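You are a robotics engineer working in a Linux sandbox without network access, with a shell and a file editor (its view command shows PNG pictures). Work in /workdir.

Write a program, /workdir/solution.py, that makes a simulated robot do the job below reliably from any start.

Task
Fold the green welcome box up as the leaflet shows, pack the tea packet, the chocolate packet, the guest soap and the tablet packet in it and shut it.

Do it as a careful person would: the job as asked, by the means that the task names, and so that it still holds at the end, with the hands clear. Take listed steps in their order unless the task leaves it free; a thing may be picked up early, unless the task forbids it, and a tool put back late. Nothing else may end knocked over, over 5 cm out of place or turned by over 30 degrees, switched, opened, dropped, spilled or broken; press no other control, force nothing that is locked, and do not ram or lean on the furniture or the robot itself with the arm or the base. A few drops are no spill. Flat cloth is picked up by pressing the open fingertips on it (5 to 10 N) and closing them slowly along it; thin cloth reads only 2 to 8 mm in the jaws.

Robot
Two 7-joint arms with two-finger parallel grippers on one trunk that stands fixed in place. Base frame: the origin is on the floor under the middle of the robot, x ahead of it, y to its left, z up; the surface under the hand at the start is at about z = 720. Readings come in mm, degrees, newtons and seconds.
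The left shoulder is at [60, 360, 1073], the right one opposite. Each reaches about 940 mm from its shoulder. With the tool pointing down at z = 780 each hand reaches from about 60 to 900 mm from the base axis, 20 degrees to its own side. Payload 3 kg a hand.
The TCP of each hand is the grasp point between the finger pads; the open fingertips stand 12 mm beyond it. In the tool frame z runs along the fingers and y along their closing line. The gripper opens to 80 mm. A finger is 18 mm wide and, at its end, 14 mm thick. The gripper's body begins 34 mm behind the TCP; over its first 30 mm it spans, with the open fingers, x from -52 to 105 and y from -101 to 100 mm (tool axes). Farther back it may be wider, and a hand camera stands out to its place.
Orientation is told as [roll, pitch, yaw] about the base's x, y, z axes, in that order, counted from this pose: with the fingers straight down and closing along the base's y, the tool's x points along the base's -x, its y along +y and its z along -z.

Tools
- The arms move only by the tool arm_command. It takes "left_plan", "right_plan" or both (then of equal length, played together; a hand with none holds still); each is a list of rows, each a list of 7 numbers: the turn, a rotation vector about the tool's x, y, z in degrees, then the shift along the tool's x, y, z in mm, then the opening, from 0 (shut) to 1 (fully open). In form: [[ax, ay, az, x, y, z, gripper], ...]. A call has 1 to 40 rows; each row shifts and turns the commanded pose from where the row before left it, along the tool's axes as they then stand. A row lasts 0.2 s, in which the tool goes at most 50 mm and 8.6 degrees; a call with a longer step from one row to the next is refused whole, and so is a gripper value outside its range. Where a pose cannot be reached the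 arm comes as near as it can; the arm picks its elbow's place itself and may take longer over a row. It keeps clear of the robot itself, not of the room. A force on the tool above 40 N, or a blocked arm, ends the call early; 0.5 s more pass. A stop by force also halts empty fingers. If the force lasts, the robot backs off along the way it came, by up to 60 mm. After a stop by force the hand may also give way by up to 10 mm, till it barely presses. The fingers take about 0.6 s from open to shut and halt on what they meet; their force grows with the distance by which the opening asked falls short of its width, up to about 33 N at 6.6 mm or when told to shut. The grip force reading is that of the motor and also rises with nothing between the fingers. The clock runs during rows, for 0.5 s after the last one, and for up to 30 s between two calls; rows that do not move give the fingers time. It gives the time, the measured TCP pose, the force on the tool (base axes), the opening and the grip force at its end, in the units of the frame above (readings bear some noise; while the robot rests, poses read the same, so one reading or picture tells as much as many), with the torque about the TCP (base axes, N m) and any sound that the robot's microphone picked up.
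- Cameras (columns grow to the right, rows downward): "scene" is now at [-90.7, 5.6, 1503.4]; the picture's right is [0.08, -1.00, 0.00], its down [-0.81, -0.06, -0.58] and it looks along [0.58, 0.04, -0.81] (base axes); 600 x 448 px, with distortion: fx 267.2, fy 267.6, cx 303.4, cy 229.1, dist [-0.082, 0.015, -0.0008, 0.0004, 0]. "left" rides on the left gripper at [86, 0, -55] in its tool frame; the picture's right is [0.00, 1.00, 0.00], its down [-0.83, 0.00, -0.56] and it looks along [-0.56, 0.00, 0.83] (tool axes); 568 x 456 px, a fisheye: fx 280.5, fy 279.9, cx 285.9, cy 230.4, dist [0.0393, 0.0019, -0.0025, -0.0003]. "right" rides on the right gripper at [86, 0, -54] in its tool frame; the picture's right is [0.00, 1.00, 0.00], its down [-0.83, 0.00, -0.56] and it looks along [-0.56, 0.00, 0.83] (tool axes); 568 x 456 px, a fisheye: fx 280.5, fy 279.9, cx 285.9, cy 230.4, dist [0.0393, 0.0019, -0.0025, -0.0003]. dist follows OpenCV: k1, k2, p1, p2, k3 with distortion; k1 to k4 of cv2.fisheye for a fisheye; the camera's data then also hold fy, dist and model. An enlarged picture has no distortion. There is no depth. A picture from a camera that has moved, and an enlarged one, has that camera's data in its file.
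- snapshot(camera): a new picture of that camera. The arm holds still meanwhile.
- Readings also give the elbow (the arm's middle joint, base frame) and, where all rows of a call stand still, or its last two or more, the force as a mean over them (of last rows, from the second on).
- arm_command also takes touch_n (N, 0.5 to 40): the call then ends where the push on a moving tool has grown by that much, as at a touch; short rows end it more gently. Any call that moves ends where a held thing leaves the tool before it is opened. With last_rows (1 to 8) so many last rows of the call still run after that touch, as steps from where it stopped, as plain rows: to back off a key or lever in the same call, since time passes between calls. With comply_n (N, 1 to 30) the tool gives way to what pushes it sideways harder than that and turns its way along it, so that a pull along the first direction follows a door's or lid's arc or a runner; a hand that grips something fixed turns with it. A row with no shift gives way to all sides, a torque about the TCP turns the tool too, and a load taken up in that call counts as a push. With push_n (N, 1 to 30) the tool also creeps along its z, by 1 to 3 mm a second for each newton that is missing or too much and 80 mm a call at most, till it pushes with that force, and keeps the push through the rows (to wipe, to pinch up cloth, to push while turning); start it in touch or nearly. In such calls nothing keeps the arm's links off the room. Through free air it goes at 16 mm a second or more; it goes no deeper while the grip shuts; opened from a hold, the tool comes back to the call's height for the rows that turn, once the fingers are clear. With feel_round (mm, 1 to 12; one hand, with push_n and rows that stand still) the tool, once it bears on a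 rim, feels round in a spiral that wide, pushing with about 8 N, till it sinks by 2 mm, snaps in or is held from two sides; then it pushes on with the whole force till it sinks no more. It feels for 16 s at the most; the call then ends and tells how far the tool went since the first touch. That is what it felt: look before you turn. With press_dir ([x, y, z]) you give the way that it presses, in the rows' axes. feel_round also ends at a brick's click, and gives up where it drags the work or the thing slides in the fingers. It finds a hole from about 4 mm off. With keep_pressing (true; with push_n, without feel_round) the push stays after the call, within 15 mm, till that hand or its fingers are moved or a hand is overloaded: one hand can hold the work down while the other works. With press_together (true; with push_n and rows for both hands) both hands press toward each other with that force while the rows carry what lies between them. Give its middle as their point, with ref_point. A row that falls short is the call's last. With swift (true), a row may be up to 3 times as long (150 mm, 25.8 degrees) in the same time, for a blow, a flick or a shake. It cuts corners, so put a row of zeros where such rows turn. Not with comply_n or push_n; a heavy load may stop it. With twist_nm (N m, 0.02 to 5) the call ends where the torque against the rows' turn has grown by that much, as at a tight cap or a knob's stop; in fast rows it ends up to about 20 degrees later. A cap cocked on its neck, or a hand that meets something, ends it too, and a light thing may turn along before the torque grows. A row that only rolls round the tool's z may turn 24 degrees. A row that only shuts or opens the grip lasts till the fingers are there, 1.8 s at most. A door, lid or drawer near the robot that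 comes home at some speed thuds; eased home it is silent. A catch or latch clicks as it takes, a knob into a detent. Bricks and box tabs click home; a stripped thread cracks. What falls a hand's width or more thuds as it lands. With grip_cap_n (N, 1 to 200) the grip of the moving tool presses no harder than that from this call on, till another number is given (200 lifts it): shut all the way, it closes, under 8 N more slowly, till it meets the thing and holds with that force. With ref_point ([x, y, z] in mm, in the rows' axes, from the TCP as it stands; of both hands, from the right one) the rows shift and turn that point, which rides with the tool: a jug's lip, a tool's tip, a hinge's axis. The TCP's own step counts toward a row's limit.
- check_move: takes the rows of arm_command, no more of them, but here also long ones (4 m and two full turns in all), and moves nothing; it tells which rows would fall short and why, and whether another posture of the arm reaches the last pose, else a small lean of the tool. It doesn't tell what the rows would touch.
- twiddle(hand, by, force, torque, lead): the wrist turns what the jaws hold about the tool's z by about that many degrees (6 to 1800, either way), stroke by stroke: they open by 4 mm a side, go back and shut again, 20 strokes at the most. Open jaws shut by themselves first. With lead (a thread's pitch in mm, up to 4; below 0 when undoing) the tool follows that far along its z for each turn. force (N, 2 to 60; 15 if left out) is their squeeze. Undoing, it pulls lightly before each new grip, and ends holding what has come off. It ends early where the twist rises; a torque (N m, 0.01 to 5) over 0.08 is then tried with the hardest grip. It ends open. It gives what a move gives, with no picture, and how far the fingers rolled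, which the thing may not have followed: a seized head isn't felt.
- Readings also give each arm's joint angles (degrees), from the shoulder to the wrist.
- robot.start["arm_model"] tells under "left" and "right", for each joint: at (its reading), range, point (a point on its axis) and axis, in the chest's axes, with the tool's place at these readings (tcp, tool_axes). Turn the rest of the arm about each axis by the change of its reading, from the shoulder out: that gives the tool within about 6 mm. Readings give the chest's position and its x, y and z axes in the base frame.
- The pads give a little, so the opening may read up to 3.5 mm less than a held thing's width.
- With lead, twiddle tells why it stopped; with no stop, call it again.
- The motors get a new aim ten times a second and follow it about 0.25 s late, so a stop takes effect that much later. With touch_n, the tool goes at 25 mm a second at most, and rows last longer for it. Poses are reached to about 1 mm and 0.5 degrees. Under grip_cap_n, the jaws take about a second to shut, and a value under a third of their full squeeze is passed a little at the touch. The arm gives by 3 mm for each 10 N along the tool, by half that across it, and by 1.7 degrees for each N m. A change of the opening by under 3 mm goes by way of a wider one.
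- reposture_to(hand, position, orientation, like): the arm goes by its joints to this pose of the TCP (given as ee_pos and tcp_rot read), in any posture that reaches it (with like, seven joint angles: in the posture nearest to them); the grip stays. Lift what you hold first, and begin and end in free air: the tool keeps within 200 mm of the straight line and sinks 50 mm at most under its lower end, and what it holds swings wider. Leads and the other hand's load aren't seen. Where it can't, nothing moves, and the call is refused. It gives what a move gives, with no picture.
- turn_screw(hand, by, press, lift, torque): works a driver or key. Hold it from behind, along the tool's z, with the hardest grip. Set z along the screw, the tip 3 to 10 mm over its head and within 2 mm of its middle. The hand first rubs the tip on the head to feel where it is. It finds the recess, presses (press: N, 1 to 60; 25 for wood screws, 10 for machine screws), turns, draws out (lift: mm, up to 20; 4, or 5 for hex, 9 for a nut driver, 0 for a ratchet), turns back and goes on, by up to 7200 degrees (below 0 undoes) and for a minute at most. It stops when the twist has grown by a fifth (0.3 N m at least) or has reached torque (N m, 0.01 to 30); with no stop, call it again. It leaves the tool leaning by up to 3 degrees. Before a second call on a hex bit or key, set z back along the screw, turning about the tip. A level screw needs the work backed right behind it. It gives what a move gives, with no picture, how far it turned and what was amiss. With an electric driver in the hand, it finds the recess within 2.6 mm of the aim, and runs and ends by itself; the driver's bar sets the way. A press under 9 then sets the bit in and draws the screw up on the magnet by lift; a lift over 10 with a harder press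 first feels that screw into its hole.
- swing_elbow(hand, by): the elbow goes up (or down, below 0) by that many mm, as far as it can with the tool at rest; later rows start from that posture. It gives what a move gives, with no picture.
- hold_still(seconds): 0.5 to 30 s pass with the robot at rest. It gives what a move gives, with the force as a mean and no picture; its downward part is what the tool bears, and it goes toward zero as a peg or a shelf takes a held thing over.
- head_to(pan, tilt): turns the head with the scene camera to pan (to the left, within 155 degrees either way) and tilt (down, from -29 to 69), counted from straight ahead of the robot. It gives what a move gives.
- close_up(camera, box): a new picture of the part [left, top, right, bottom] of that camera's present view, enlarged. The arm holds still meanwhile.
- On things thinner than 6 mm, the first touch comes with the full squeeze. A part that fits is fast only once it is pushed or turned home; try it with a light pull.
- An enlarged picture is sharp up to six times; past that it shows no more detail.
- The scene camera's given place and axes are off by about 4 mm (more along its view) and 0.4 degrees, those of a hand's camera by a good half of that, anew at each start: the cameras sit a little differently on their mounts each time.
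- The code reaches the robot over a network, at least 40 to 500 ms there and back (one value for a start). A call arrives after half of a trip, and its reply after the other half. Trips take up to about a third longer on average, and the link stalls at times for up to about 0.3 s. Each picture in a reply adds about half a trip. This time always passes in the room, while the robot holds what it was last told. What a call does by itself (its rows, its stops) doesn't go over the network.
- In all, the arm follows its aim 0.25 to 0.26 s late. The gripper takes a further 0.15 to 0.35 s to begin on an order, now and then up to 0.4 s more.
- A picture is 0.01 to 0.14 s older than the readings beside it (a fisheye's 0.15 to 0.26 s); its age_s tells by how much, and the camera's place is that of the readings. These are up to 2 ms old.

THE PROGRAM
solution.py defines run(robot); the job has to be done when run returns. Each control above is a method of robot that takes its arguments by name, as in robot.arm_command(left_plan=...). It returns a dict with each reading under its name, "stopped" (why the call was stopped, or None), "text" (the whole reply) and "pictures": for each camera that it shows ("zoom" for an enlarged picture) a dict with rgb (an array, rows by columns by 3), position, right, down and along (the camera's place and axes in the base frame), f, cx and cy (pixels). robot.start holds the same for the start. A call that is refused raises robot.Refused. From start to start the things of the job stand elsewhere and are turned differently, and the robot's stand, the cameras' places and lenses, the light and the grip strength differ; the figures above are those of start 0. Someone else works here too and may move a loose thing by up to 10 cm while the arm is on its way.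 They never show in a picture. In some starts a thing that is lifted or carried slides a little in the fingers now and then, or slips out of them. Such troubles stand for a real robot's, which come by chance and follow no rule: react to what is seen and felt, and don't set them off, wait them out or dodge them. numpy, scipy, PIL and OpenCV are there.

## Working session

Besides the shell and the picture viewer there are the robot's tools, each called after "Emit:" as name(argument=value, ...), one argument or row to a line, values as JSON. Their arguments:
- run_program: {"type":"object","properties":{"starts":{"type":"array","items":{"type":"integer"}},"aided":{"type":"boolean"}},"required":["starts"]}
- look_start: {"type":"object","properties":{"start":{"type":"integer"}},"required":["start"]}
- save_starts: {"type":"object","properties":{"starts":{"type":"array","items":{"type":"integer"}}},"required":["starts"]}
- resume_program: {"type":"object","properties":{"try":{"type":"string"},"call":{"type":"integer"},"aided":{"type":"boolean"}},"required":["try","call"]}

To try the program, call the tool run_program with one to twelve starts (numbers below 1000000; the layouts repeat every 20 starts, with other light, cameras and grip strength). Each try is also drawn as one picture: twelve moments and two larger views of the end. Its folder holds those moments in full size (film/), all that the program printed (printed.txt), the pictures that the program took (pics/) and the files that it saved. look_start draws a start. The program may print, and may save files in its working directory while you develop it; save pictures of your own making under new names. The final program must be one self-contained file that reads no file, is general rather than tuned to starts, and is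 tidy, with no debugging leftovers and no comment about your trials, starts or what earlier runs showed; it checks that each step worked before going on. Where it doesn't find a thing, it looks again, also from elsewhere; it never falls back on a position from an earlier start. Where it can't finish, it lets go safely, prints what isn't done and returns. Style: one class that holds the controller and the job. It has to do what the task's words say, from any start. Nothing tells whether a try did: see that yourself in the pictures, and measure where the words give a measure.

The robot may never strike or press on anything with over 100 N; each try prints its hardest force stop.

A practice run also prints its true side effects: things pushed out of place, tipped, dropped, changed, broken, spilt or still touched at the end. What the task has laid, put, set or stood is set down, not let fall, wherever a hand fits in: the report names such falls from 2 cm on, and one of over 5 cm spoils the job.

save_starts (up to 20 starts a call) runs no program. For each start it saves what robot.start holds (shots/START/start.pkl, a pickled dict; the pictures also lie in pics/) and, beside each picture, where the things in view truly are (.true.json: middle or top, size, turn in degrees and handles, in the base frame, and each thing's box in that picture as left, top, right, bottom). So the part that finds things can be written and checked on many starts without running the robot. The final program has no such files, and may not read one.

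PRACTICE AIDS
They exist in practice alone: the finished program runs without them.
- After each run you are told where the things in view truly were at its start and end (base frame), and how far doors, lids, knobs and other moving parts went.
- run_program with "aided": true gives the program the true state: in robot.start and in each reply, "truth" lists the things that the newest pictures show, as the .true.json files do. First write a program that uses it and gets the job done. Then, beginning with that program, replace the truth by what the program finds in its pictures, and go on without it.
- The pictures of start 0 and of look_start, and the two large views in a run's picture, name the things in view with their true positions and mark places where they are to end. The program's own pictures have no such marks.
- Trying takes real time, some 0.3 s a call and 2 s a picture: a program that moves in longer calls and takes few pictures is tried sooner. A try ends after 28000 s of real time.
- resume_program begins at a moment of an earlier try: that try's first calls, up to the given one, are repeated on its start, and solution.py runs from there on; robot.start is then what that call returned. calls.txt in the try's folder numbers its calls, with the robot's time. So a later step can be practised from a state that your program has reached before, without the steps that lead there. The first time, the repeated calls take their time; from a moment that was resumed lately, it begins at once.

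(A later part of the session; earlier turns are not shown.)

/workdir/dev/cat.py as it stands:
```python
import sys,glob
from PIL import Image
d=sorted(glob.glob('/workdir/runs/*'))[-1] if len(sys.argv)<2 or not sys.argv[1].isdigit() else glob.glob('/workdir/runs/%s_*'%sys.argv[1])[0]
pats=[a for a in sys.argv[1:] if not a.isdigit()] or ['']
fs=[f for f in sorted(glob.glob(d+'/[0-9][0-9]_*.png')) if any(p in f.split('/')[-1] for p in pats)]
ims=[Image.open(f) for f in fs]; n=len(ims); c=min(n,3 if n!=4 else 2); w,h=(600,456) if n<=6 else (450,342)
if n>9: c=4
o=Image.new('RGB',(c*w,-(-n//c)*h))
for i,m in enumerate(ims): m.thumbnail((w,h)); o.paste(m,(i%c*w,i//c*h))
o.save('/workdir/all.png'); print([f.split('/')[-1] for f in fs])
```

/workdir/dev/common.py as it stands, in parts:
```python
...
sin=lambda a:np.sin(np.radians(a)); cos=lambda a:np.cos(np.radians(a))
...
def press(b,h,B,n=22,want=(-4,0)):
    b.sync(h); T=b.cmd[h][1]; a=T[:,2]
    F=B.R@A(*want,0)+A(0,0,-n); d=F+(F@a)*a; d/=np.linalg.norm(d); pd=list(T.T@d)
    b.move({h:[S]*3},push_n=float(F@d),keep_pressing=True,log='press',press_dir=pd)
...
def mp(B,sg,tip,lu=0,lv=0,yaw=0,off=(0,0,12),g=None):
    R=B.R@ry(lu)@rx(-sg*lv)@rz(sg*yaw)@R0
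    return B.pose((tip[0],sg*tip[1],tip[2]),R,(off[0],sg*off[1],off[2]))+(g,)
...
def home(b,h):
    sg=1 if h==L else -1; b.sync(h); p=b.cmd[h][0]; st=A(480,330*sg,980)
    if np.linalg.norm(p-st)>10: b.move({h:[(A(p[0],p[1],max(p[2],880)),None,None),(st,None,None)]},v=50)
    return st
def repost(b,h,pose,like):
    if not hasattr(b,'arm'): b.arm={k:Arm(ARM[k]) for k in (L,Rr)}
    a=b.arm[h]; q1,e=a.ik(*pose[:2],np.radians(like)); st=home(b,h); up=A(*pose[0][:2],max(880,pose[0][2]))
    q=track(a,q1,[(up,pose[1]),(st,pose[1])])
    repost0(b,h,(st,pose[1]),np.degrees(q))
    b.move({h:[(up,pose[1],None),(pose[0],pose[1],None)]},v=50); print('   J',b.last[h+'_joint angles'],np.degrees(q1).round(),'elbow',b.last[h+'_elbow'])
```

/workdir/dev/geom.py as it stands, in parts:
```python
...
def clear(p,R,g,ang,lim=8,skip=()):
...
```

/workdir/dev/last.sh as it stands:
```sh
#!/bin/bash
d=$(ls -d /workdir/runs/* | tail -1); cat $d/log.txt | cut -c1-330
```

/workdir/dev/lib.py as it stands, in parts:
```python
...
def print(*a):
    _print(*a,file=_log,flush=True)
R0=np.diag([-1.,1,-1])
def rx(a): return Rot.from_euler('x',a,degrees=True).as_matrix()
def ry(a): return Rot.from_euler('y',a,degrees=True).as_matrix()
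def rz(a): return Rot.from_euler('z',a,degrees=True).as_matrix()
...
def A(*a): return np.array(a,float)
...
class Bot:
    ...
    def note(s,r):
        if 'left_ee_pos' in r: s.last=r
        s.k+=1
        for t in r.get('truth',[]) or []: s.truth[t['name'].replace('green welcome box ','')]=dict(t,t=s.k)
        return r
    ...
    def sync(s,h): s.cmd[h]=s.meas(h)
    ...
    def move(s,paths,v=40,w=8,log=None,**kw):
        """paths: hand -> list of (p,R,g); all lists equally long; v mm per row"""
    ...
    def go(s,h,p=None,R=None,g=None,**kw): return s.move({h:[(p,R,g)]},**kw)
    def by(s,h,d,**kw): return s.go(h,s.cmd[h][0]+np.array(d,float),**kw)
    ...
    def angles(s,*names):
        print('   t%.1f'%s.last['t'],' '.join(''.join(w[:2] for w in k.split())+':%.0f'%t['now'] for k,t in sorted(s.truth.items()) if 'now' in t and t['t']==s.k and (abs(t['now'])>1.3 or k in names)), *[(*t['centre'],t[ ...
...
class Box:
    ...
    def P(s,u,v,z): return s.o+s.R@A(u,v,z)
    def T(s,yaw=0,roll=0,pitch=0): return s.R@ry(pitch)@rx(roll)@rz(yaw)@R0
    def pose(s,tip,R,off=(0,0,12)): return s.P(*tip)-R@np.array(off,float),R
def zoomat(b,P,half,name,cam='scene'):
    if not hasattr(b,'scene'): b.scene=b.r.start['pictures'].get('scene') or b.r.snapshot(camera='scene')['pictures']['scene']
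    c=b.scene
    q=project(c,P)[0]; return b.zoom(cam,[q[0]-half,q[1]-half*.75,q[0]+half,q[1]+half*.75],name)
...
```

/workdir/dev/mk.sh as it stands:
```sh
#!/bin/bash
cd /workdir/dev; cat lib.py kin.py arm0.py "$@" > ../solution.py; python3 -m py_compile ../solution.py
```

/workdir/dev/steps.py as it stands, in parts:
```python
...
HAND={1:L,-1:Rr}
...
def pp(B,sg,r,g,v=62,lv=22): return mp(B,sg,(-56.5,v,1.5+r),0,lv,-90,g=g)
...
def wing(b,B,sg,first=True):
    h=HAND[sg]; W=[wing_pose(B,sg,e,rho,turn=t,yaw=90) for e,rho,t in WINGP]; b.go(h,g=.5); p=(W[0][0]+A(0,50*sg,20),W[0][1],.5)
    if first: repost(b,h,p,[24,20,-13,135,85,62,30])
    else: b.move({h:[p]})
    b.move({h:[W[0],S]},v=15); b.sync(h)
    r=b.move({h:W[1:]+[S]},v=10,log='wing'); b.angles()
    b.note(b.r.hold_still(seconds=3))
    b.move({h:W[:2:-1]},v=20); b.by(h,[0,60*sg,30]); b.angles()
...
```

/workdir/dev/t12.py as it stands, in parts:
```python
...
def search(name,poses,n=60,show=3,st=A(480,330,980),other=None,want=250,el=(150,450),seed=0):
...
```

```bash
cd /workdir/dev; cat >> steps.py <<'E'
def rim_pose(B,sg,z,u=-36,lv=32,turn=30):
    R=B.R@rz(sg*turn)@rx(-sg*lv)@rz(-sg*90)@R0
    return B.pose((u,sg*95,z),R,(9,0,12))+(0,)
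def rim_hold(b,B,sg,n=18):
    h=HAND[sg]; b.go(h,g=0); p=rim_pose(B,sg,85); repost(b,h,(p[0]+A(-20,40*sg,0),p[1]),RIM)
    b.move({h:[rim_pose(B,sg,69),S]},v=15); b.sync(h); b.by(h,[0,0,-12],v=2,touch_n=2,log='rim'); press(b,h,B,n,(0,0)); b.angles()
def rim_off(b,sg):
    h=HAND[sg]; b.move({h:[S]*3},push_n=3,press_dir=list(b.cmd[h][1].T@A(0,0,-1))); b.by(h,[0,0,8],v=4); b.sync(h); b.by(h,[-20,50*sg,30]); b.angles()
def lid_R(phi): return ry(-phi)
def lid_xyz(phi,l,s,v): return A(56.5-l*sin(phi)-s*cos(phi),v,60.5+l*cos(phi)-s*sin(phi))
E
cat > t14.py <<'E'
exec(open('t12.py').read())
from geom import clear
ang=dict(front=90,back=90,oL=90,tL=90,iL=90,oR=90,tR=90,iR=90,feL=90,feR=90,beL=90,beR=90,wL=74,wR=0,flap=55)
B0=Box(0,0,0)
f=lambda d:{k:v for k,v in d.items() if not k.startswith('tip')}
p=rim_pose(B0,1,63); print(f(clear(*p,ang,25)),f(clear(*p,dict(ang,wL=0),25)))
o=search('rim',[rim_pose(B,1,90),rim_pose(B,1,63)])
E
python3 t14.py
```

```text
{'body/wL': 6.8, 'block/wL': 23.3, 'shank+/feL': 22.2, 'shank+/oL': 17.5, 'shank+/tL': 17.5, 'shank+/iL': 21.0, 'shank-/front': 16.5, 'shank-/feL': 19.4, 'shank-/oL': 15.8, 'shank-/tL': 15.8, 'shank-/iL': 16.8} {'body/wL': -0.3, 'shank+/feL': 22.2, 'shank+/oL': 17.5, 'shank+/tL': 17.5, 'shank+/iL': 21.0, 'shank-/front': 16.5, 'shank-/feL': 19.4, 'shank-/oL': 15.8, 'shank-/tL': 15.8, 'shank-/iL': 16.8}
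rim
  m 31/14 step 3.5 elb 228..403 gap 999 [  51.   15.  -11.  143.  123.   15. -139.] [  52.   20.  -12.  141.  128.   18. -144.] [ 22. -19. -23. 157.  42.  31. -96.] [ 360.  111. 1011.]
  m 32/15 step 3.9 elb 242..385 gap 999 [  40.   15.   -0.  142.  124.   13. -142.] [  41.   19.   -2.  140.  130.   15. -148.] [ 12. -18. -14. 157.  46.  33. -99.] [ 367.  111. 1013.]
  m 28/16 step 5.2 elb 271..343 gap 999 [  18.   16.   21.  140.  129.    8. -151.] [  21.   21.   16.  138.  136.   10. -159.] [ -11.  -18.   10.  156.   55.   39. -105.] [ 382.  113. 1017.]
```

```bash
cd /workdir/dev; cat > t14.py <<'E'
exec(open('t12.py').read())
from geom import clear
ang=dict(front=90,back=90,oL=90,tL=90,iL=90,oR=90,tR=90,iR=90,feL=90,feR=90,beL=90,beR=90,wL=74,wR=0,flap=55)
B0=Box(0,0,0)
f=lambda d:{k:v for k,v in d.items() if not k.startswith(('tip','shank'))}
for lv,t in ((45,20),(45,30),(48,35)):
    p=rim_pose(B0,1,63,-38,lv,t); print(lv,t,f(clear(*p,ang,30)),f(clear(*p,dict(ang,wL=0),25)))
    o=search('rim',[rim_pose(B,1,90,-38,lv,t),rim_pose(B,1,63,-38,lv,t)],show=2)
E
python3 t14.py
```

```text
45 20 {'body/wL': 13.7, 'block/wL': 29.0} {'body/wL': -0.0}
rim
  m 27/17 step 2.4 elb 282..372 gap 999 [  21.   13.   11.  147.  124.   29. -159.] [  21.   18.   10.  145.  127.   31. -164.] [  -0.  -14.   -8.  153.   61.   50. -124.] [ 374.  170. 1004.]
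  m 26/16 step 2.5 elb 252..403 gap 999 [  43.   13.  -11.  148.  124.   33. -155.] [  43.   18.  -11.  146.  127.   36. -159.] [  20.  -16.  -29.  154.   56.   45. -121.] [ 366.  169. 1002.]
45 30 {'body/wL': 21.7, 'block/wL': 29.6} {'body/wL': 14.7}
rim
  m 20/15 step 3.0 elb 298..350 gap 999 [  10.   14.   23.  146.  141.   25. -168.] [  11.   19.   21.  144.  144.   27. -174.] [ -11.  -17.    5.  156.   71.   45. -122.] [ 375.  165. 1006.]
  m 23/15 step 2.9 elb 250..405 gap 999 [  43.   13.   -9.  147.  138.   29. -159.] [  43.   18.   -9.  146.  141.   33. -162.] [  21.  -19.  -26.  157.   63.   36. -117.] [ 359.  159. 1004.]
48 35 {'body/wL': 28.7, 'cam/table': 26.5} {}
rim
  m 16/14 step 3.6 elb 224..449 gap 999 [  62.   14.  -27.  149.  146.   34. -159.] [  62.   19.  -26.  148.  148.   39. -160.] [  38.  -24.  -42.  160.   65.   27. -117.] [345. 161. 998.]
  m 15/14 step 3.0 elb 251..410 gap 999 [  44.   13.   -9.  149.  148.   32. -164.] [  43.   18.  -10.  148.  149.   36. -166.] [  23.  -20.  -28.  159.   71.   33. -121.] [ 353.  165. 1000.]
```

```bash
cd /workdir/dev; sed -i 's/def rim_pose(B,sg,z,u=-36,lv=32,turn=30)/RIM=[40,13,-7,147,138,29,-159]\ndef rim_pose(B,sg,z,u=-38,lv=45,turn=30)/' steps.py; cat >> steps.py <<'E'
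def corner_pose(B,sg,phi,l,v=85.5,s=17,w=30,dl=30,lv=62):
    R=B.R@ry(-phi)@rz(-sg*dl)@rx(-sg*lv)@rz(sg*90)@R0
    return B.pose(lid_xyz(phi,l,s,sg*v),R,(9,sg*w/2,12))+(w/80,)
E
cat > t14.py <<'E'
exec(open('t12.py').read())
from geom import clear
ang=dict(front=90,back=90,oL=90,tL=90,iL=90,oR=90,tR=90,iR=90,feL=90,feR=90,beL=90,beR=90,wL=93,wR=93,flap=55)
B0=Box(0,0,0)
for phi in (0,20,40,55,62,66):
    p=corner_pose(B0,1,phi,80); print(phi,clear(*p,dict(ang,lid=phi),14))
o=search('corner',[corner_pose(B,1,0,100,130)]+[corner_pose(B,1,f,80) for f in (0,20,40,62)],show=4,n=100)
E
python3 t14.py
```

```text
0 {'tip+/lid': 13.0, 'tip+/wL': -0.9, 'shank+/wL': 12.7, 'tip-/lid': 7.5}
20 {'tip+/lid': 13.0, 'tip+/wL': -0.9, 'shank+/wL': 12.7, 'tip-/lid': 7.5}
40 {'tip+/lid': 13.0, 'tip+/wL': -0.9, 'shank+/wL': 12.7, 'tip-/lid': 7.5}
55 {'tip+/lid': 13.0, 'tip+/wL': -0.9, 'shank+/wL': 12.7, 'tip-/lid': 7.5}
62 {'tip+/lid': 13.0, 'tip+/feL': 13.9, 'tip+/wL': -0.9, 'tip+/oL': 6.7, 'tip+/tL': 6.7, 'tip+/iL': 9.4, 'shank+/wL': 12.7, 'tip-/lid': 7.5}
66 {'tip+/lid': 13.0, 'tip+/feL': 8.2, 'tip+/wL': -0.9, 'tip+/oL': 2.1, 'tip+/tL': 2.1, 'tip+/iL': 4.3, 'shank+/wL': 12.7, 'tip-/lid': 7.5}
corner
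  m 27/52 step 3.5 elb 145..251 gap 999 [ 58.  46. -57. 116.  80. 105.  23.] [ 90.  35. -61. 147. 125.  66. -40.] [ 52.  35. -74. 121.  56. 116.  13.] [ 374.  193. 1003.]
  m 28/51 step 4.1 elb 194..296 gap 999 [ 50.  39. -47. 116.  75.  98.  25.] [ 74.  25. -46. 146. 121.  56. -46.] [ 44.  25. -63. 122.  51. 109.  18.] [ 382.  193. 1007.]
  m 29/51 step 4.5 elb 223..328 gap 999 [ 42.  34. -37. 117.  70.  92.  26.] [ 61.  21. -33. 145. 120.  51. -49.] [ 35.  19. -52. 123.  47. 104.  22.] [ 387.  192. 1009.]
  m 29/50 step 4.8 elb 247..348 gap 999 [ 34.  31. -28. 117.  67.  88.  28.] [ 49.  19. -22. 145. 119.  47. -51.] [ 25.  16. -41. 123.  45. 101.  24.] [ 390.  192. 1010.]
```

```bash
cd /workdir/dev; cat >> steps.py <<'E'
def boxnow(b):
    t=b.truth['green welcome box']; return Box(*t['centre'][:2],t['yaw']+90)
def guide(b,B,end=62):
    C=lambda sg,*w,**k:corner_pose(B,sg,*w,**k)
    for sg in (1,-1):
        h=HAND[sg]; b.go(h,g=30/80); repost(b,h,C(sg,0,100,135),[42,34,-37,117,70,92,26])
    both=lambda W,**k:b.move({HAND[sg]:[C(sg,*w) if w else S for w in W] for sg in (1,-1)},**k)
    both([(0,88,104),None],v=15); b.sync(L); b.sync(Rr); b.angles('lid')
    both([(0,88,104),(0,82,85.5),None],v=5,log='sq'); b.angles('lid')
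    for W in ([(5,80),(10,78),(15,77)],[(20,76),(25,76),(30,76)],[(36,76),(42,77),(48,78)],[(55,79),(end,80)]):
        r=both(W+[None],v=8,log=str(W[-1])); b.angles('lid')
        if r['stopped']: return
    b.note(b.r.hold_still(seconds=2))
    both([(end,80,100),(end-8,85,130),None],v=8); b.angles('lid')
    b.note(b.r.hold_still(seconds=3)); b.angles('lid')
E
cat > e45.py <<'E'
def run(robot):
    b=Bot(robot); B=Box(468,0,0)
    rim_hold(b,B,1); wing(b,B,-1); home(b,Rr); rim_off(b,1); home(b,L); b.angles()
    B=boxnow(b); guide(b,B)
    zoomat(b,B.P(0,0,60),60,'end')
E
./mk.sh common.py steps.py e45.py && echo OK
```

```text
OK
```

Emit:
resume_program(
  try="072_start0",
  call=306,
  aided=true,
)

```text
start 0: the program ran to its end; ended at 694 s after 36 calls; force stops 0; side effects: none; picture: runs/073_start0/film.png
truly, at the start (base frame, mm): green welcome box middle [365.0, 25.0, 721.0], turned -89.0 degrees; tea packet middle [620.0, 201.0, 731.0], turned 140.0 degrees; green welcome box inside top [369.0, 25.0, 723.0], turned -89.0 degrees; chocolate packet middle [545.0, 311.0, 728.0], turned -176.0 degrees; guest soap middle [633.0, -224.0, 729.0], turned -53.0 degrees; tablet packet middle [533.0, -238.0, 729.0], turned 161.0 degrees; green welcome box right lid wing middle [539.0, -80.0, 721.0], turned to 0.0 degrees (shut 90.0, open 0.0); green welcome box right back ear middle [453.0, -93.0, 721.0], turned to 0.0 degrees (shut 90.0, open 0.0); welcome box leaflet middle [800.0, -64.0, 853.0], turned -91.0 degrees; green welcome box right inner wall middle [370.0, -169.0, 721.0], turned to 0.0 degrees (shut 90.0, open 0.0); green welcome box left back ear middle [447.0, 147.0, 721.0], turned to 0.0 degrees (shut 90.0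, open 0.0); green welcome box right wall top middle [369.0, -136.0, 721.0], turned to 0.0 degrees (shut 90.0, open 0.0); green welcome box left lid wing middle [533.0, 138.0, 721.0], turned to 0.0 degrees (shut 90.0, open 0.0); green welcome box left inner wall middle [360.0, 218.0, 721.0], turned to 0.0 degrees (shut 90.0, open 0.0); green welcome box left wall top middle [361.0, 185.0, 721.0], turned to 0.0 degrees (shut 90.0, open 0.0); green welcome box right outer wall middle [368.0, -103.0, 721.0], turned to -0.0 degrees (shut 90.0, open 0.0)
truly, at the end (base frame, mm): green welcome box middle [399.0, 49.0, 721.0], turned -100.0 degrees; tea packet middle [405.0, 71.0, 734.0], turned 175.0 degrees; green welcome box inside top [403.0, 48.0, 723.0], turned -100.0 degrees; chocolate packet middle [408.0, 75.0, 753.0], turned 174.0 degrees; guest soap middle [401.0, -7.0, 732.0], turned -6.0 degrees; tablet packet middle [401.0, -5.0, 751.0], turned 178.0 degrees; green welcome box left lid wing middle [436.0, 136.0, 829.0], turned to 75.5 degrees (shut 90.0, open 0.0); green welcome box right lid wing middle [412.0, -62.0, 832.0], turned to 27.0 degrees (shut 90.0, open 0.0); green welcome box left wall top middle [415.0, 142.0, 780.0], turned to 93.2 degrees (shut 90.0, open 0.0); green welcome box left back ear middle [446.0, 137.0, 749.0], turned to 89.5 degrees (shut 90.0, open 0.0); green welcome box right wall top middle [383.0, -45.0, 780.0], turned to 93.9 degrees (shut 90.0, open 0.0); green welcome box left outer wall middle [416.0, 146.0, 751.0], turned to 89.5 degrees (shut 90.0, open 0.0); green welcome box right back ear middle [413.0, -50.0, 749.0], turned to 89.5 degrees (shut 90.0, open 0.0); green welcome box left inner wall middle [415.0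, 139.0, 751.0], turned to 86.1 degrees (shut 90.0, open 0.0); green welcome box right outer wall middle [382.0, -48.0, 751.0], turned to 89.6 degrees (shut 90.0, open 0.0); green welcome box right inner wall middle [383.0, -41.0, 751.0], turned to 85.3 degrees (shut 90.0, open 0.0)
truly, parts that move: green welcome box right lid wing turns from 90 (shut) to 0 (open) degrees: 0 at the start, 0 to 39.3 on the way, 27 at the end; green welcome box right back ear turns from 90 (shut) to 0 (open) degrees: 0 at the start, 0 to 89.6 on the way, 89.5 at the end; green welcome box right inner wall turns from 90 (shut) to 0 (open) degrees: 0 at the start, 0 to 96.7 on the way, 85.3 at the end; green welcome box left back ear turns from 90 (shut) to 0 (open) degrees: 0 at the start, 0 to 89.5 on the way, 89.5 at the end; green welcome box right wall top turns from 90 (shut) to 0 (open) degrees: 0 at the start, 0 to 94.7 on the way, 93.9 at the end; green welcome box left lid wing turns from 90 (shut) to 0 (open) degrees: 0 at the start, -1.2 to 132.1 on the way, 75.5 at the end; green welcome box left inner wall turns from 90 (shut) to 0 (open) degrees: 0 at the start, 0 to 93.1 on the way, 86.1 at the end; green welcome box left wall top turns from 90 (shut) to 0 (open) degrees: 0 at the start, 0 to 95.2 on the way, 93.2 at the end
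```

```bash
cd /workdir/dev; ./last.sh; python3 cat.py
```

```text
repost left [17.6, -18.3, -23.1, 157.2, 64.4, 37.3, -118.0] [0.2 0.1 0.3] 
   J [36.2, 10.6, -6.4, 153.1, 136.8, 32.3, -163.2] [  38.   10.   -9.  153.  136.   32. -162.] elbow [177.2, 286.3, 1371.5]
t631.9 rim l [428.6  97.2 797.3] err[0. 0. 0.] 0.0d F[ 0.2 -0.1  0.9] g0.2 stopped in row 5 (left hand): F changed by as much as was asked; the c
t633.1 press l [428.9  96.4 796.7] err[0. 0. 0.] 0.0d F[-4.3  1.3 15.6] g0.2 
   t633.1 bawa:91 frwa:90 leinwa:92 leliwi:75 leouwa:90 lewato:87 ribaea:90 riinwa:96 riouwa:90 riwato:83 tufl:47 (467.0, 1.0, 721.0, -90.0, 0)
repost right [-6.3, 0.1, -11.7, 141.5, 58.8, 78.5, 37.3] [-0.2  0.3 -0.1] 
   J [3.9, 21.3, -0.2, 134.3, 81.1, 63.3, 27.1] [ 19.  22. -16. 134.  84.  68.  26.] elbow [254.0, -346.4, 1340.3]
t647.8 wing r [466.7 -67.3 836.4] err[ 0.4 -1.5  2.7] 0.3d F[ 0.4 -1.1  1.5] g39.7 
   t647.8 bawa:91 frwa:90 leinwa:87 leliwi:83 leouwa:90 lewato:92 li:10 ribaea:90 riinwa:88 riliwi:39 riouwa:90 riwato:92 tufl:47 (459.0, 33.0, 721.0, -95.0, 0)
   t655.5 bawa:91 frwa:90 leinwa:87 leliwi:77 leouwa:90 lewato:92 li:7 ribaea:90 riinwa:88 riliwi:27 riouwa:90 riwato:92 tufl:47 (458.0, 33.0, 721.0, -95.0, 0)
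   t660.5 bawa:91 frwa:90 leinwa:87 leliwi:76 leouwa:90 lewato:92 li:5 ribaea:90 riinwa:88 riliwi:27 riouwa:90 riwato:92 tufl:47 (458.0, 33.0, 721.0, -95.0, 0)
   t663.3 bawa:91 frwa:90 leinwa:87 leliwi:76 leouwa:90 lewato:92 li:5 ribaea:90 riinwa:88 riliwi:27 riouwa:90 riwato:92 tufl:47 (458.0, 33.0, 721.0, -95.0, 0)
repost left [30.9, 19.7, -47.3, 120.4, 44.0, 105.2, 20.3] [-0.1 -0.5 -0.4] 
   J [35.7, 35.3, -34.2, 112.9, 63.2, 95.9, 23.8] [ 39.  37. -38. 113.  65.  97.  23.] elbow [280.8, 259.3, 1290.7]
repost right [32.2, 15.4, -49.9, 126.2, 48.8, 99.7, 25.4] [-0.1  0.2  0.3] 
   J [43.0, 28.9, -33.7, 123.4, 73.6, 85.0, 28.0] [ 46.  30. -37. 123.  75.  86.  28.] elbow [247.4, -249.3, 1317.7]
   t677.4 bawa:91 frwa:90 leinwa:87 leliwi:75 leouwa:90 lewato:92 li:8 ribaea:90 riinwa:88 riliwi:30 riouwa:90 riwato:92 tufl:47 (458.0, 38.0, 721.0, -95.0, 0)
t679.2 sq l [527.2 119.5 861.1] err[1.6 1.2 0.9] 0.3d F[-0.5  1.7  1. ] g30.2 r [510.6 -63.  860.1] err[ 0.8 -0.3 -0.1] 0.2d F[-0.3  0.2  0.7] g29.5 
   t679.2 bawa:91 frwa:90 leinwa:87 leliwi:75 leouwa:90 lewato:92 li:10 ribaea:90 riinwa:88 riliwi:28 riouwa:90 riwato:92 tufl:47 (454.0, 36.0, 721.0, -97.0, 0)
t680.6 (15, 77) l [507.6 120.3 855.2] err[1.4 0.3 1.7] 0.3d F[0.4 1.1 0.6] g29.8 r [491.5 -60.9 854. ] err[1.1 0.1 0.5] 0.3d F[ 1.3 -0.3  1.4] g29.7 
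   t680.6 bawa:91 frwa:90 leinwa:87 leliwi:75 leouwa:90 lewato:92 li:23 ribaea:90 riinwa:88 riliwi:28 riouwa:90 riwato:92 tufl:47 (449.0, 34.0, 721.0, -98.0, 0)
t682.1 (30, 76) l [489.9 123.8 847.5] err[1.5 2.3 1.5] 0.4d F[-0.1  2.6  1.5] g30.0 r [473.9 -60.5 847.5] err[ 1.3 -1.   1.5] 0.1d F[ 1.2 -1.8  4.5] g29.8 
   t682.1 bawa:91 leinwa:85 leliwi:76 leouwa:90 lewato:95 li:26 ribaea:90 riinwa:87 riliwi:31 riouwa:90 riwato:92 tufl:47 (435.0, 36.0, 721.0, -100.0, 0)
t683.5 (48, 78) l [470.1 126.8 836. ] err[1.7 3.5 2.3] 0.5d F[2.1 5.3 5.4] g30.1 r [454.6 -60.5 838.7] err[ 2.  -2.8  5. ] 0.4d F[ 5.4 -4.2 14.4] g28.5 
   t683.5 bawa:91 leinwa:85 leliwi:78 leouwa:90 lewato:95 li:27 ribaea:90 riinwa:87 riliwi:31 riouwa:90 riwato:92 tufl:46 (420.0, 37.0, 722.0, -102.0, 0)
t685.2 (62, 80) l [458.1 128.9 823.8] err[2.6 4.5 3.8] 0.5d F[2.8 7.3 6.4] g30.4 r [444.6 -61.2 826.7] err[ 5.  -4.6  6.7] 0.5d F[  7.7 -10.8  17.4] g28.0 
   t685.2 bawa:91 leinwa:86 leliwi:82 leouwa:90 lewato:94 li:27 ribaea:90 riinwa:86 riliwi:38 riouwa:90 riwato:95 tufl:46 (412.0, 39.0, 721.0, -102.0, 0)
   t690.1 bawa:91 leinwa:86 leliwi:76 leouwa:90 lewato:93 li:13 ribaea:90 riinwa:85 riliwi:27 riouwa:90 riwato:94 tufl:46 (399.0, 49.0, 721.0, -100.0, 0)
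   t693.7 bawa:91 leinwa:86 leliwi:76 leouwa:90 lewato:93 li:13 ribaea:90 riinwa:85 riliwi:27 riouwa:90 riwato:94 tufl:46 (399.0, 49.0, 721.0, -100.0, 0)
['01_end.png']
```

```bash
cd /workdir; ls runs/073_start0 runs/073_start0/* | head -40; cat runs/073_start0/printed.txt | head
```

```text
runs/073_start0/01_end.pkl
runs/073_start0/01_end.png
runs/073_start0/calls.txt
runs/073_start0/film.png
runs/073_start0/log.txt
runs/073_start0/printed.txt
runs/073_start0/solution.py

runs/073_start0:
01_end.pkl
01_end.png
calls.txt
film
film.png
log.txt
pics
printed.txt
solution.py

runs/073_start0/film:
00_488s.png
01_515s.png
02_515s.png
03_543s.png
04_574s.png
05_606s.png
06_606s.png
07_639s.png
08_674s.png
09_694s.png
10_694s.png
11_694s.png

runs/073_start0/pics:
391_scene.json
391_scene.png
392_zoom.json
392_zoom.png
```

View /workdir/runs/073_start0/film.png

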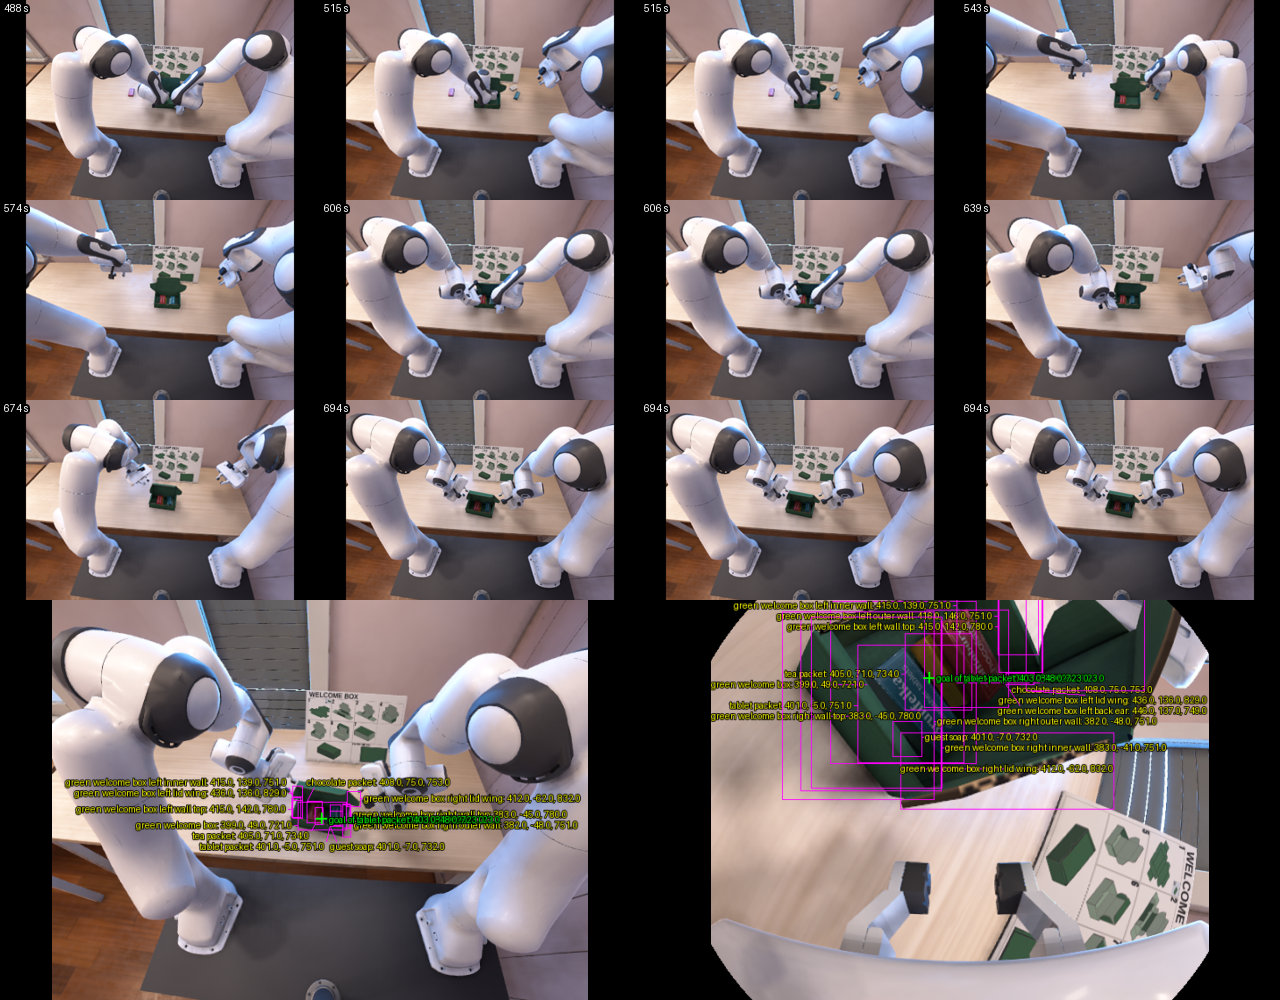

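```bash
cd /workdir/dev; cat >> steps.py <<'E'
def mid_pinch(b,B,sg,n=12):
    h=HAND[sg]; P=lambda r,g:pp(B,sg,r,g,38,0); b.go(h,g=.35); p=P(110,.35); repost(b,h,(p[0]-A(25,0,0),p[1]),[22,13,18,148,16,14,-65])
    b.move({h:[P(75,.35),P(52,.35),S]},v=15); b.sync(h); b.move({h:[P(44,.35),S]},v=15); b.angles()
    b.go(h,g=0,log='pinch'); b.angles()
    press(b,h,B,n,(0,0)); b.angles()
def mid_off(b,sg):
    h=HAND[sg]; b.move({h:[S]*3},push_n=3,press_dir=list(b.cmd[h][1].T@A(0,0,-1))); b.go(h,g=.35); b.sync(h); b.by(h,[0,0,26],v=15); b.by(h,[-70,0,10]); b.by(h,[0,0,60]); b.by(h,[0,200*sg,0]); b.angles()
E
cat > t14.py <<'E'
exec(open('t12.py').read())
from geom import clear
ang=dict(front=90,back=90,oL=90,tL=90,iL=90,oR=90,tR=90,iR=90,feL=90,feR=90,beL=90,beR=90,wL=75,wR=0,flap=47)
B0=Box(0,0,0)
for r in (44,52,70,75,110):
    p=pp(B0,1,r,.35,38,0); print(r,clear(*p,ang,20))
E
python3 t14.py
```

```text
44 {'body/lid': 10.5, 'body/flap': 15.8, 'body/wL': 18.0, 'tip+/front': 12.5, 'shank+/front': 16.0, 'tip-/front': 12.5, 'shank-/front': 16.0}
52 {'body/lid': 10.5, 'body/flap': 10.1, 'body/wL': 18.0, 'tip+/front': 12.5, 'shank+/front': 19.4, 'tip-/front': 12.5, 'shank-/front': 19.4}
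70 {'body/lid': 10.5, 'body/flap': -1.4, 'body/wL': 18.0, 'tip+/front': 16.7, 'tip-/front': 16.7}
75 {'body/lid': 10.5, 'body/flap': -4.1, 'body/wL': 18.0}
110 {'body/lid': 10.5, 'body/flap': -22.3, 'body/wL': 18.0}
```

```bash
cd /workdir/dev; python3 - <<'E'
s=open('steps.py').read()
i=s.index('def mid_pinch(')
s=s[:i]+'''def mid_pose(B,sg,r,w,gap): return mp(B,sg,(-55+gap,38,1.5+r),0,0,-90,(0,w/2,12),w/80)
def mid_pinch(b,B,sg,n=12):
    h=HAND[sg]; P=lambda *w:mid_pose(B,sg,*w); b.go(h,g=1); repost(b,h,P(110,80,-10),[22,13,18,148,16,14,-65])
    b.move({h:[P(70,80,7),P(46,80,7),S]},v=15); b.sync(h); b.move({h:[P(44,18,7.5),S]},v=8); b.angles()
    b.go(h,g=0,log='pinch'); b.angles()
    press(b,h,B,n,(0,0)); b.angles()
def mid_off(b,B,sg):
    h=HAND[sg]; P=lambda *w:mid_pose(B,sg,*w); b.move({h:[S]*3},push_n=3,press_dir=list(b.cmd[h][1].T@A(0,0,-1))); b.go(h,g=18/80); b.sync(h)
    b.move({h:[P(46,18,7.5),P(46,80,10),S,P(70,80,10),P(110,80,-10)]},v=8); b.by(h,[0,200*sg,0]); b.angles()
'''
open('steps.py','w').write(s)
E
cat > t14.py <<'E'
exec(open('t12.py').read())
from geom import clear
ang=dict(front=90,back=90,oL=90,tL=90,iL=90,oR=90,tR=90,iR=90,feL=90,feR=90,beL=90,beR=90,wL=75,wR=0,flap=47)
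B0=Box(0,0,0)
for w in ((110,80,-10),(70,80,7),(46,80,7),(44,18,7.5)):
    p=mid_pose(B0,1,*w); print(w,p[0],clear(*p,ang,20))
E
python3 t14.py; cat > e45.py <<'E'
def run(robot):
    b=Bot(robot); B=Box(468,0,0)
    mid_pinch(b,B,1); wing(b,B,-1); home(b,Rr); mid_off(b,B,1); home(b,L); b.angles()
    if b.truth['right lid wing']['now']<60: return
    B=boxnow(b); guide(b,B)
    zoomat(b,B.P(0,0,60),60,'end')
E
./mk.sh common.py steps.py e45.py && echo OK
```

```text
(110, 80, -10) [-105.   38.  844.] {}
(70, 80, 7) [-88.  38. 804.] {'body/flap': 18.3, 'tip+/front': 12.9}
(46, 80, 7) [-88.  38. 780.] {'tip+/front': 7.0, 'shank+/front': 11.5}
(44, 18, 7.5) [-56.  38. 778.] {'body/lid': 10.5, 'body/flap': 15.8, 'body/wL': 18.0, 'tip+/front': 7.5, 'shank+/front': 11.2, 'tip-/front': 7.5, 'shank-/front': 11.2}
OK
```

Emit:
resume_program(
  try="072_start0",
  call=306,
  aided=true,
)

```text
start 0: the program ran to its end; ended at 695 s after 38 calls; force stops 0; side effects: none; picture: runs/074_start0/film.png
truly, at the start (base frame, mm): green welcome box middle [365.0, 25.0, 721.0], turned -89.0 degrees; tea packet middle [620.0, 201.0, 731.0], turned 140.0 degrees; green welcome box inside top [369.0, 25.0, 723.0], turned -89.0 degrees; chocolate packet middle [545.0, 311.0, 728.0], turned -176.0 degrees; guest soap middle [633.0, -224.0, 729.0], turned -53.0 degrees; tablet packet middle [533.0, -238.0, 729.0], turned 161.0 degrees; green welcome box right lid wing middle [539.0, -80.0, 721.0], turned to 0.0 degrees (shut 90.0, open 0.0); green welcome box right back ear middle [453.0, -93.0, 721.0], turned to 0.0 degrees (shut 90.0, open 0.0); welcome box leaflet middle [800.0, -64.0, 853.0], turned -91.0 degrees; green welcome box right inner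 wall middle [370.0, -169.0, 721.0], turned to 0.0 degrees (shut 90.0, open 0.0); green welcome box left back ear middle [447.0, 147.0, 721.0], turned to 0.0 degrees (shut 90.0, open 0.0); green welcome box right wall top middle [369.0, -136.0, 721.0], turned to 0.0 degrees (shut 90.0, open 0.0); green welcome box left lid wing middle [533.0, 138.0, 721.0], turned to 0.0 degrees (shut 90.0, open 0.0); green welcome box left inner wall middle [360.0, 218.0, 721.0], turned to 0.0 degrees (shut 90.0, open 0.0); green welcome box left wall top middle [361.0, 185.0, 721.0], turned to 0.0 degrees (shut 90.0, open 0.0); green welcome box right outer wall middle [368.0, -103.0, 721.0], turned to -0.0 degrees (shut 90.0, open 0.0)
truly, at the end (base frame, mm): green welcome box middle [402.0, 1.0, 721.0], turned -89.0 degrees; tea packet middle [398.0, 35.0, 734.0], turned -179.0 degrees; green welcome box inside top [406.0, 1.0, 723.0], turned -89.0 degrees; chocolate packet middle [399.0, 39.0, 753.0], turned 180.0 degrees; guest soap middle [398.0, -39.0, 732.0], turned -1.0 degrees; tablet packet middle [405.0, -39.0, 751.0], turned -178.0 degrees; green welcome box left lid wing middle [432.0, 94.0, 835.0], turned to 75.5 degrees (shut 90.0, open 0.0); green welcome box right lid wing middle [434.0, -91.0, 835.0], turned to 74.2 degrees (shut 90.0, open 0.0); green welcome box left wall top middle [401.0, 97.0, 781.0], turned to 86.2 degrees (shut 90.0, open 0.0); green welcome box right wall top middle [402.0, -94.0, 781.0], turned to 82.8 degrees (shut 90.0, open 0.0); green welcome box left back ear middle [432.0, 97.0, 749.0], turned to 89.5 degrees (shut 90.0, open 0.0); green welcome box left outer wall middle [401.0, 100.0, 751.0], turned to 89.5 degrees (shut 90.0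, open 0.0); green welcome box right outer wall middle [402.0, -97.0, 751.0], turned to 89.6 degrees (shut 90.0, open 0.0); green welcome box left inner wall middle [401.0, 93.0, 752.0], turned to 93.1 degrees (shut 90.0, open 0.0); green welcome box right inner wall middle [402.0, -90.0, 752.0], turned to 96.5 degrees (shut 90.0, open 0.0); green welcome box left front ear middle [369.0, 96.0, 750.0], turned to 89.5 degrees (shut 90.0, open 0.0)
truly, parts that move: green welcome box right lid wing turns from 90 (shut) to 0 (open) degrees: 0 at the start, 0 to 129.9 on the way, 74.2 at the end; green welcome box right back ear turns from 90 (shut) to 0 (open) degrees: 0 at the start, 0 to 0 on the way, 0 at the end; green welcome box right inner wall turns from 90 (shut) to 0 (open) degrees: 0 at the start, 0 to 96.5 on the way, 96.5 at the end; green welcome box left back ear turns from 90 (shut) to 0 (open) degrees: 0 at the start, 0 to 89.5 on the way, 89.5 at the end; green welcome box right wall top turns from 90 (shut) to 0 (open) degrees: 0 at the start, 0 to 82.8 on the way, 82.8 at the end; green welcome box left lid wing turns from 90 (shut) to 0 (open) degrees: 0 at the start, 0 to 98.6 on the way, 75.5 at the end; green welcome box left inner wall turns from 90 (shut) to 0 (open) degrees: 0 at the start, 0 to 93.1 on the way, 93.1 at the end; green welcome box left wall top turns from 90 (shut) to 0 (open) degrees: 0 at the start, 0 to 86.2 on the way, 86.2 at the end
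```

```bash
cd /workdir/dev; ./last.sh; python3 cat.py
```

```text
repost left [16.7, -14.5, -12.8, 149.1, -4.7, 44.9, -82.6] [ 0.3 -0.5 -0.1] 
   J [35.3, 8.9, 10.8, 148.2, -3.8, 23.3, -40.5] [ 38.   9.   8. 148.  -3.  23. -41.] elbow [156.2, 273.3, 1375.5]
   t631.8 bawa:91 frwa:90 lefrea:90 leinwa:93 leliwi:75 leouwa:90 lewato:86 riinwa:96 riwato:83 (467.0, 1.0, 721.0, -90.0, 0)
t632.8 pinch l [411.6  38.3 777.8] err[0.1 0.3 0.3] 0.3d F[-0.6 -1.   0.7] g2.6 
   t632.8 bawa:91 frwa:90 lefrea:90 leinwa:93 leliwi:75 leouwa:90 lewato:86 riinwa:96 riwato:83 (468.0, 1.0, 722.0, -90.0, 0)
t634.0 press l [411.6  38.3 777.7] err[0. 0. 0.] 0.0d F[-2.7  3.1 11.1] g2.6 
   t634.0 bawa:91 frwa:90 lefrea:90 leinwa:93 leliwi:75 leouwa:90 lewato:86 riinwa:96 riwato:83 (468.0, 1.0, 721.0, -90.0, 0)
repost right [-2.6, 0.1, -15.5, 141.5, 58.9, 78.8, 36.9] [-0.3  0.1  0.2] 
   J [7.4, 21.5, -3.6, 134.5, 81.8, 64.0, 27.1] [ 19.  22. -16. 134.  84.  68.  26.] elbow [249.8, -338.9, 1335.9]
t647.2 wing r [464.8 -67.6 834.5] err[-1.5 -1.8  0.8] 0.3d F[-0.5 -2.8  0.4] g40.1 
   t647.2 frwa:90 lefrea:90 leinwa:93 leouwa:90 lewato:86 li:2 riinwa:96 riliwi:130 riouwa:90 riwato:83 (469.0, 1.0, 721.0, -89.0, 0)
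   t654.0 bawa:91 frwa:90 lefrea:90 leinwa:93 leliwi:75 leouwa:90 lewato:86 riliwi:74 riwato:83 (469.0, 1.0, 721.0, -89.0, 0)
   t663.5 bawa:91 frwa:90 lefrea:90 leinwa:93 leliwi:75 leouwa:90 lewato:86 riliwi:74 tufl:40 (468.0, 1.0, 721.0, -90.0, 0)
   t665.3 lefrea:90 leinwa:93 leliwi:75 leouwa:90 lewato:86 riinwa:96 riliwi:74 riouwa:90 riwato:83 tufl:40 (468.0, 1.0, 721.0, -90.0, 0)
repost left [32.0, 18.2, -49.2, 122.9, 46.5, 103.0, 22.4] [ 0.5 -0.3 -0.1] 
   J [39.1, 33.6, -34.6, 116.1, 68.8, 91.6, 26.9] [ 41.  35. -37. 116.  70.  93.  26.] elbow [269.2, 252.2, 1299.7]
repost right [32.0, 18.1, -49.2, 123.0, 46.7, 103.0, 22.6] [0.7 0.6 0. ] 
   J [38.7, 33.2, -33.9, 116.8, 68.4, 91.0, 26.5] [ 41.  35. -37. 116.  70.  93.  26.] elbow [268.3, -252.3, 1299.0]
   t678.6 leinwa:93 leliwi:75 leouwa:90 lewato:86 li:-1 riinwa:96 riliwi:74 riouwa:90 riwato:83 tufl:40 (468.0, 1.0, 721.0, -90.0, 0)
t680.5 sq l [527.2  92.9 860.7] err[-0.7  1.1  0.5] 0.3d F[-0.3  0.7  0.9] g30.5 r [527.1 -90.4 858.5] err[-0.8 -0.6 -1.7] 0.1d F[-0.3 -1.7 -0.8] g29.8 
   t680.5 leinwa:93 leliwi:99 leouwa:90 lewato:86 li:-1 riinwa:96 riliwi:98 riouwa:90 riwato:83 tufl:40 (468.0, 1.0, 721.0, -90.0, 0)
t681.9 (15, 77) l [507.   94.3 854.2] err[-1.5  2.5  0.7] 0.1d F[0.2 1.5 0.7] g30.5 r [508.8 -89.8 853.6] err[0.3 0.  0.1] 0.4d F[ 0.2 -0.7  0.5] g29.8 
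   t681.9 leinwa:93 leliwi:94 leouwa:90 lewato:86 li:6 riinwa:96 riliwi:96 riouwa:90 riwato:83 tufl:40 (465.0, 1.0, 721.0, -89.0, 0)
t683.3 (30, 76) l [490.1  92.5 847.4] err[-0.5  0.7  1.4] 0.1d F[1.3 1.4 0.4] g30.5 r [490.6 -90.8 845.5] err[-0.  -1.  -0.5] 0.3d F[-0.3 -0.8  0.5] g29.7 
   t683.3 leinwa:93 leliwi:96 leouwa:90 lewato:86 li:9 riinwa:96 riliwi:94 riouwa:90 riwato:83 tufl:40 (451.0, 1.0, 721.0, -90.0, 0)
t684.8 (48, 78) l [469.7  93.5 834.8] err[-0.8  1.7  1.1] 0.3d F[0.2 0.8 2.1] g30.5 r [471.4 -91.7 834.1] err[ 0.9 -1.9  0.4] 0.1d F[ 0.5 -1.3  1.3] g29.7 
   t684.8 lefrea:90 leinwa:93 leliwi:95 leouwa:90 lewato:86 li:8 riinwa:96 riliwi:93 riouwa:90 riwato:83 (425.0, 1.0, 721.0, -89.0, 0)
t686.4 (62, 80) l [456.6  94.2 820.2] err[-0.9  2.4  0.2] 0.3d F[1.1 0.9 1.6] g30.5 r [458.2 -91.3 819.3] err[ 0.7 -1.5 -0.7] 0.2d F[ 1.9 -1.3  1.4] g29.7 
   t686.4 lefrea:90 leinwa:93 leliwi:96 leouwa:90 lewato:86 li:12 riinwa:96 riliwi:94 riouwa:90 riwato:83 (411.0, 2.0, 721.0, -90.0, 0)
   t691.3 lefrea:90 leinwa:93 leliwi:76 leouwa:90 lewato:86 li:2 riinwa:96 riliwi:74 riouwa:90 riwato:83 (402.0, 1.0, 721.0, -89.0, 0)
   t694.9 lefrea:90 leinwa:93 leliwi:76 leouwa:90 lewato:86 li:2 riinwa:96 riliwi:74 riouwa:90 riwato:83 (402.0, 1.0, 721.0, -89.0, 0)
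['01_end.png']
```

```bash
cd /workdir/dev; cat ../runs/074_start0/calls.txt | cut -c1-90 | tail -24 | head -8; cat >> steps.py <<'E'
def clamp_pose(B,sg,phi,l,v=84,s=3,dl=-4,lv=60):
    R=B.R@ry(-phi)@rz(-sg*dl)@rx(-sg*lv)@rz(sg*90)@R0
    return B.pose(lid_xyz(phi,l,s,sg*v),R,(9,0,12))+(0,)
def guide2(b,B,end=72):
    C=lambda sg,*w,**k:clamp_pose(B,sg,*w,**k)
    for sg in (1,-1):
        h=HAND[sg]; b.go(h,g=0); repost(b,h,C(sg,0,100,135),CL)
    both=lambda W,**k:b.move({HAND[sg]:[C(sg,*w) if w else S for w in W] for sg in (1,-1)},**k)
    both([(0,93,104),None],v=15); b.sync(L); b.sync(Rr); b.angles('lid')
    both([(0,93,104),(0,93,84),None],v=4,log='sq'); b.angles('lid')
    for W in ([(2,91),(8,89.5),(15,89)],[(22,88.5),(30,88)],[(38,88),(46,88)],[(54,88),(62,88)],[(end,88)]):
        r=both(W+[None],v=8,log=str(W[-1])); b.angles('lid')
        if r['stopped']: return
    b.note(b.r.hold_still(seconds=3))
    both([(end,88,100),(end-8,90,130),None],v=8); b.angles('lid')
    b.note(b.r.hold_still(seconds=3)); b.angles('lid')
E
cat > t14.py <<'E'
exec(open('t12.py').read())
from geom import clear
ang=dict(front=90,back=90,oL=90,tL=90,iL=90,oR=90,tR=90,iR=90,feL=90,feR=90,beL=90,beR=90,wL=93,wR=93,flap=55)
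B0=Box(0,0,0)
for phi in (0,40,62,72,76):
    p=clamp_pose(B0,1,phi,88,88.5); print(phi,clear(*p,dict(ang,lid=phi),12))
o=search('corner',[clamp_pose(B,1,0,100,130)]+[clamp_pose(B,1,f,88) for f in (0,20,40,62,72)],show=4,n=100)
E
python3 t14.py
```

```text
321 654.0 s arm_command
322 655.6 s arm_command
323 656.9 s arm_command
324 658.1 s arm_command
325 661.8 s arm_command
326 663.5 s arm_command
327 665.3 s arm_command
328 666.8 s arm_command
0 {'tip+/lid': 2.4, 'tip+/wL': 0.5, 'tip-/lid': 1.2, 'tip-/wL': 0.2}
40 {'tip+/lid': 2.4, 'tip+/wL': 0.5, 'tip-/lid': 1.2, 'tip-/wL': 0.2}
62 {'body/table': 0.6, 'tip+/lid': 2.4, 'tip+/wL': 0.5, 'tip-/lid': 1.2, 'tip-/wL': 0.2}
72 {'body/table': -18.9, 'tip+/lid': 2.4, 'tip+/feL': 10.9, 'tip+/wL': 0.5, 'tip+/oL': 4.2, 'tip+/tL': 4.2, 'tip+/iL': 5.8, 'shank+/front': 11.7, 'shank+/feL': 8.7, 'shank+/oL': 3.8, 'shank+/tL': 3.8, 'shank+/iL': 9.7, 'tip-/lid': 1.2, 'tip-/wL': 0.2}
76 {'body/table': -26.0, 'tip+/lid': 2.4, 'tip+/feL': 5.2, 'tip+/wL': 0.5, 'tip+/oL': -1.0, 'tip+/tL': -1.0, 'tip+/iL': 1.0, 'shank+/front': 11.0, 'shank+/feL': 5.6, 'shank+/oL': 2.5, 'shank+/tL': 2.5, 'shank+/iL': 9.2, 'tip-/lid': 1.2, 'tip-/wL': 0.2}
corner
  m 21/29 step 4.5 elb 250..388 gap 999 [ 27.  16. -16. 138.  91.  61.  31.] [ 32.  32. -12. 152. 141.  91. -70.] [ 14.  -3. -31. 144.  60.  73.  39.] [337. 269. 911.]
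  m 21/29 step 4.6 elb 270..386 gap 999 [ 20.  16.  -9. 138.  90.  59.  31.] [ 24.  32.  -6. 152. 139.  89. -72.] [  6.  -3. -24. 144.  60.  74.  39.] [340. 270. 911.]
  m 22/29 step 4.7 elb 297..384 gap 999 [ 10.  16.   0. 138.  88.  57.  31.] [ 15.  32.   2. 152. 137.  86. -75.] [ -4.  -3. -14. 144.  61.  74.  39.] [344. 273. 911.]
  m 22/29 step 4.7 elb 320..382 gap 999 [  2.  16.   9. 138.  87.  55.  31.] [  7.  32.   9. 151. 135.  83. -78.] [-12.  -3.  -5. 144.  61.  74.  39.] [347. 274. 911.]
```

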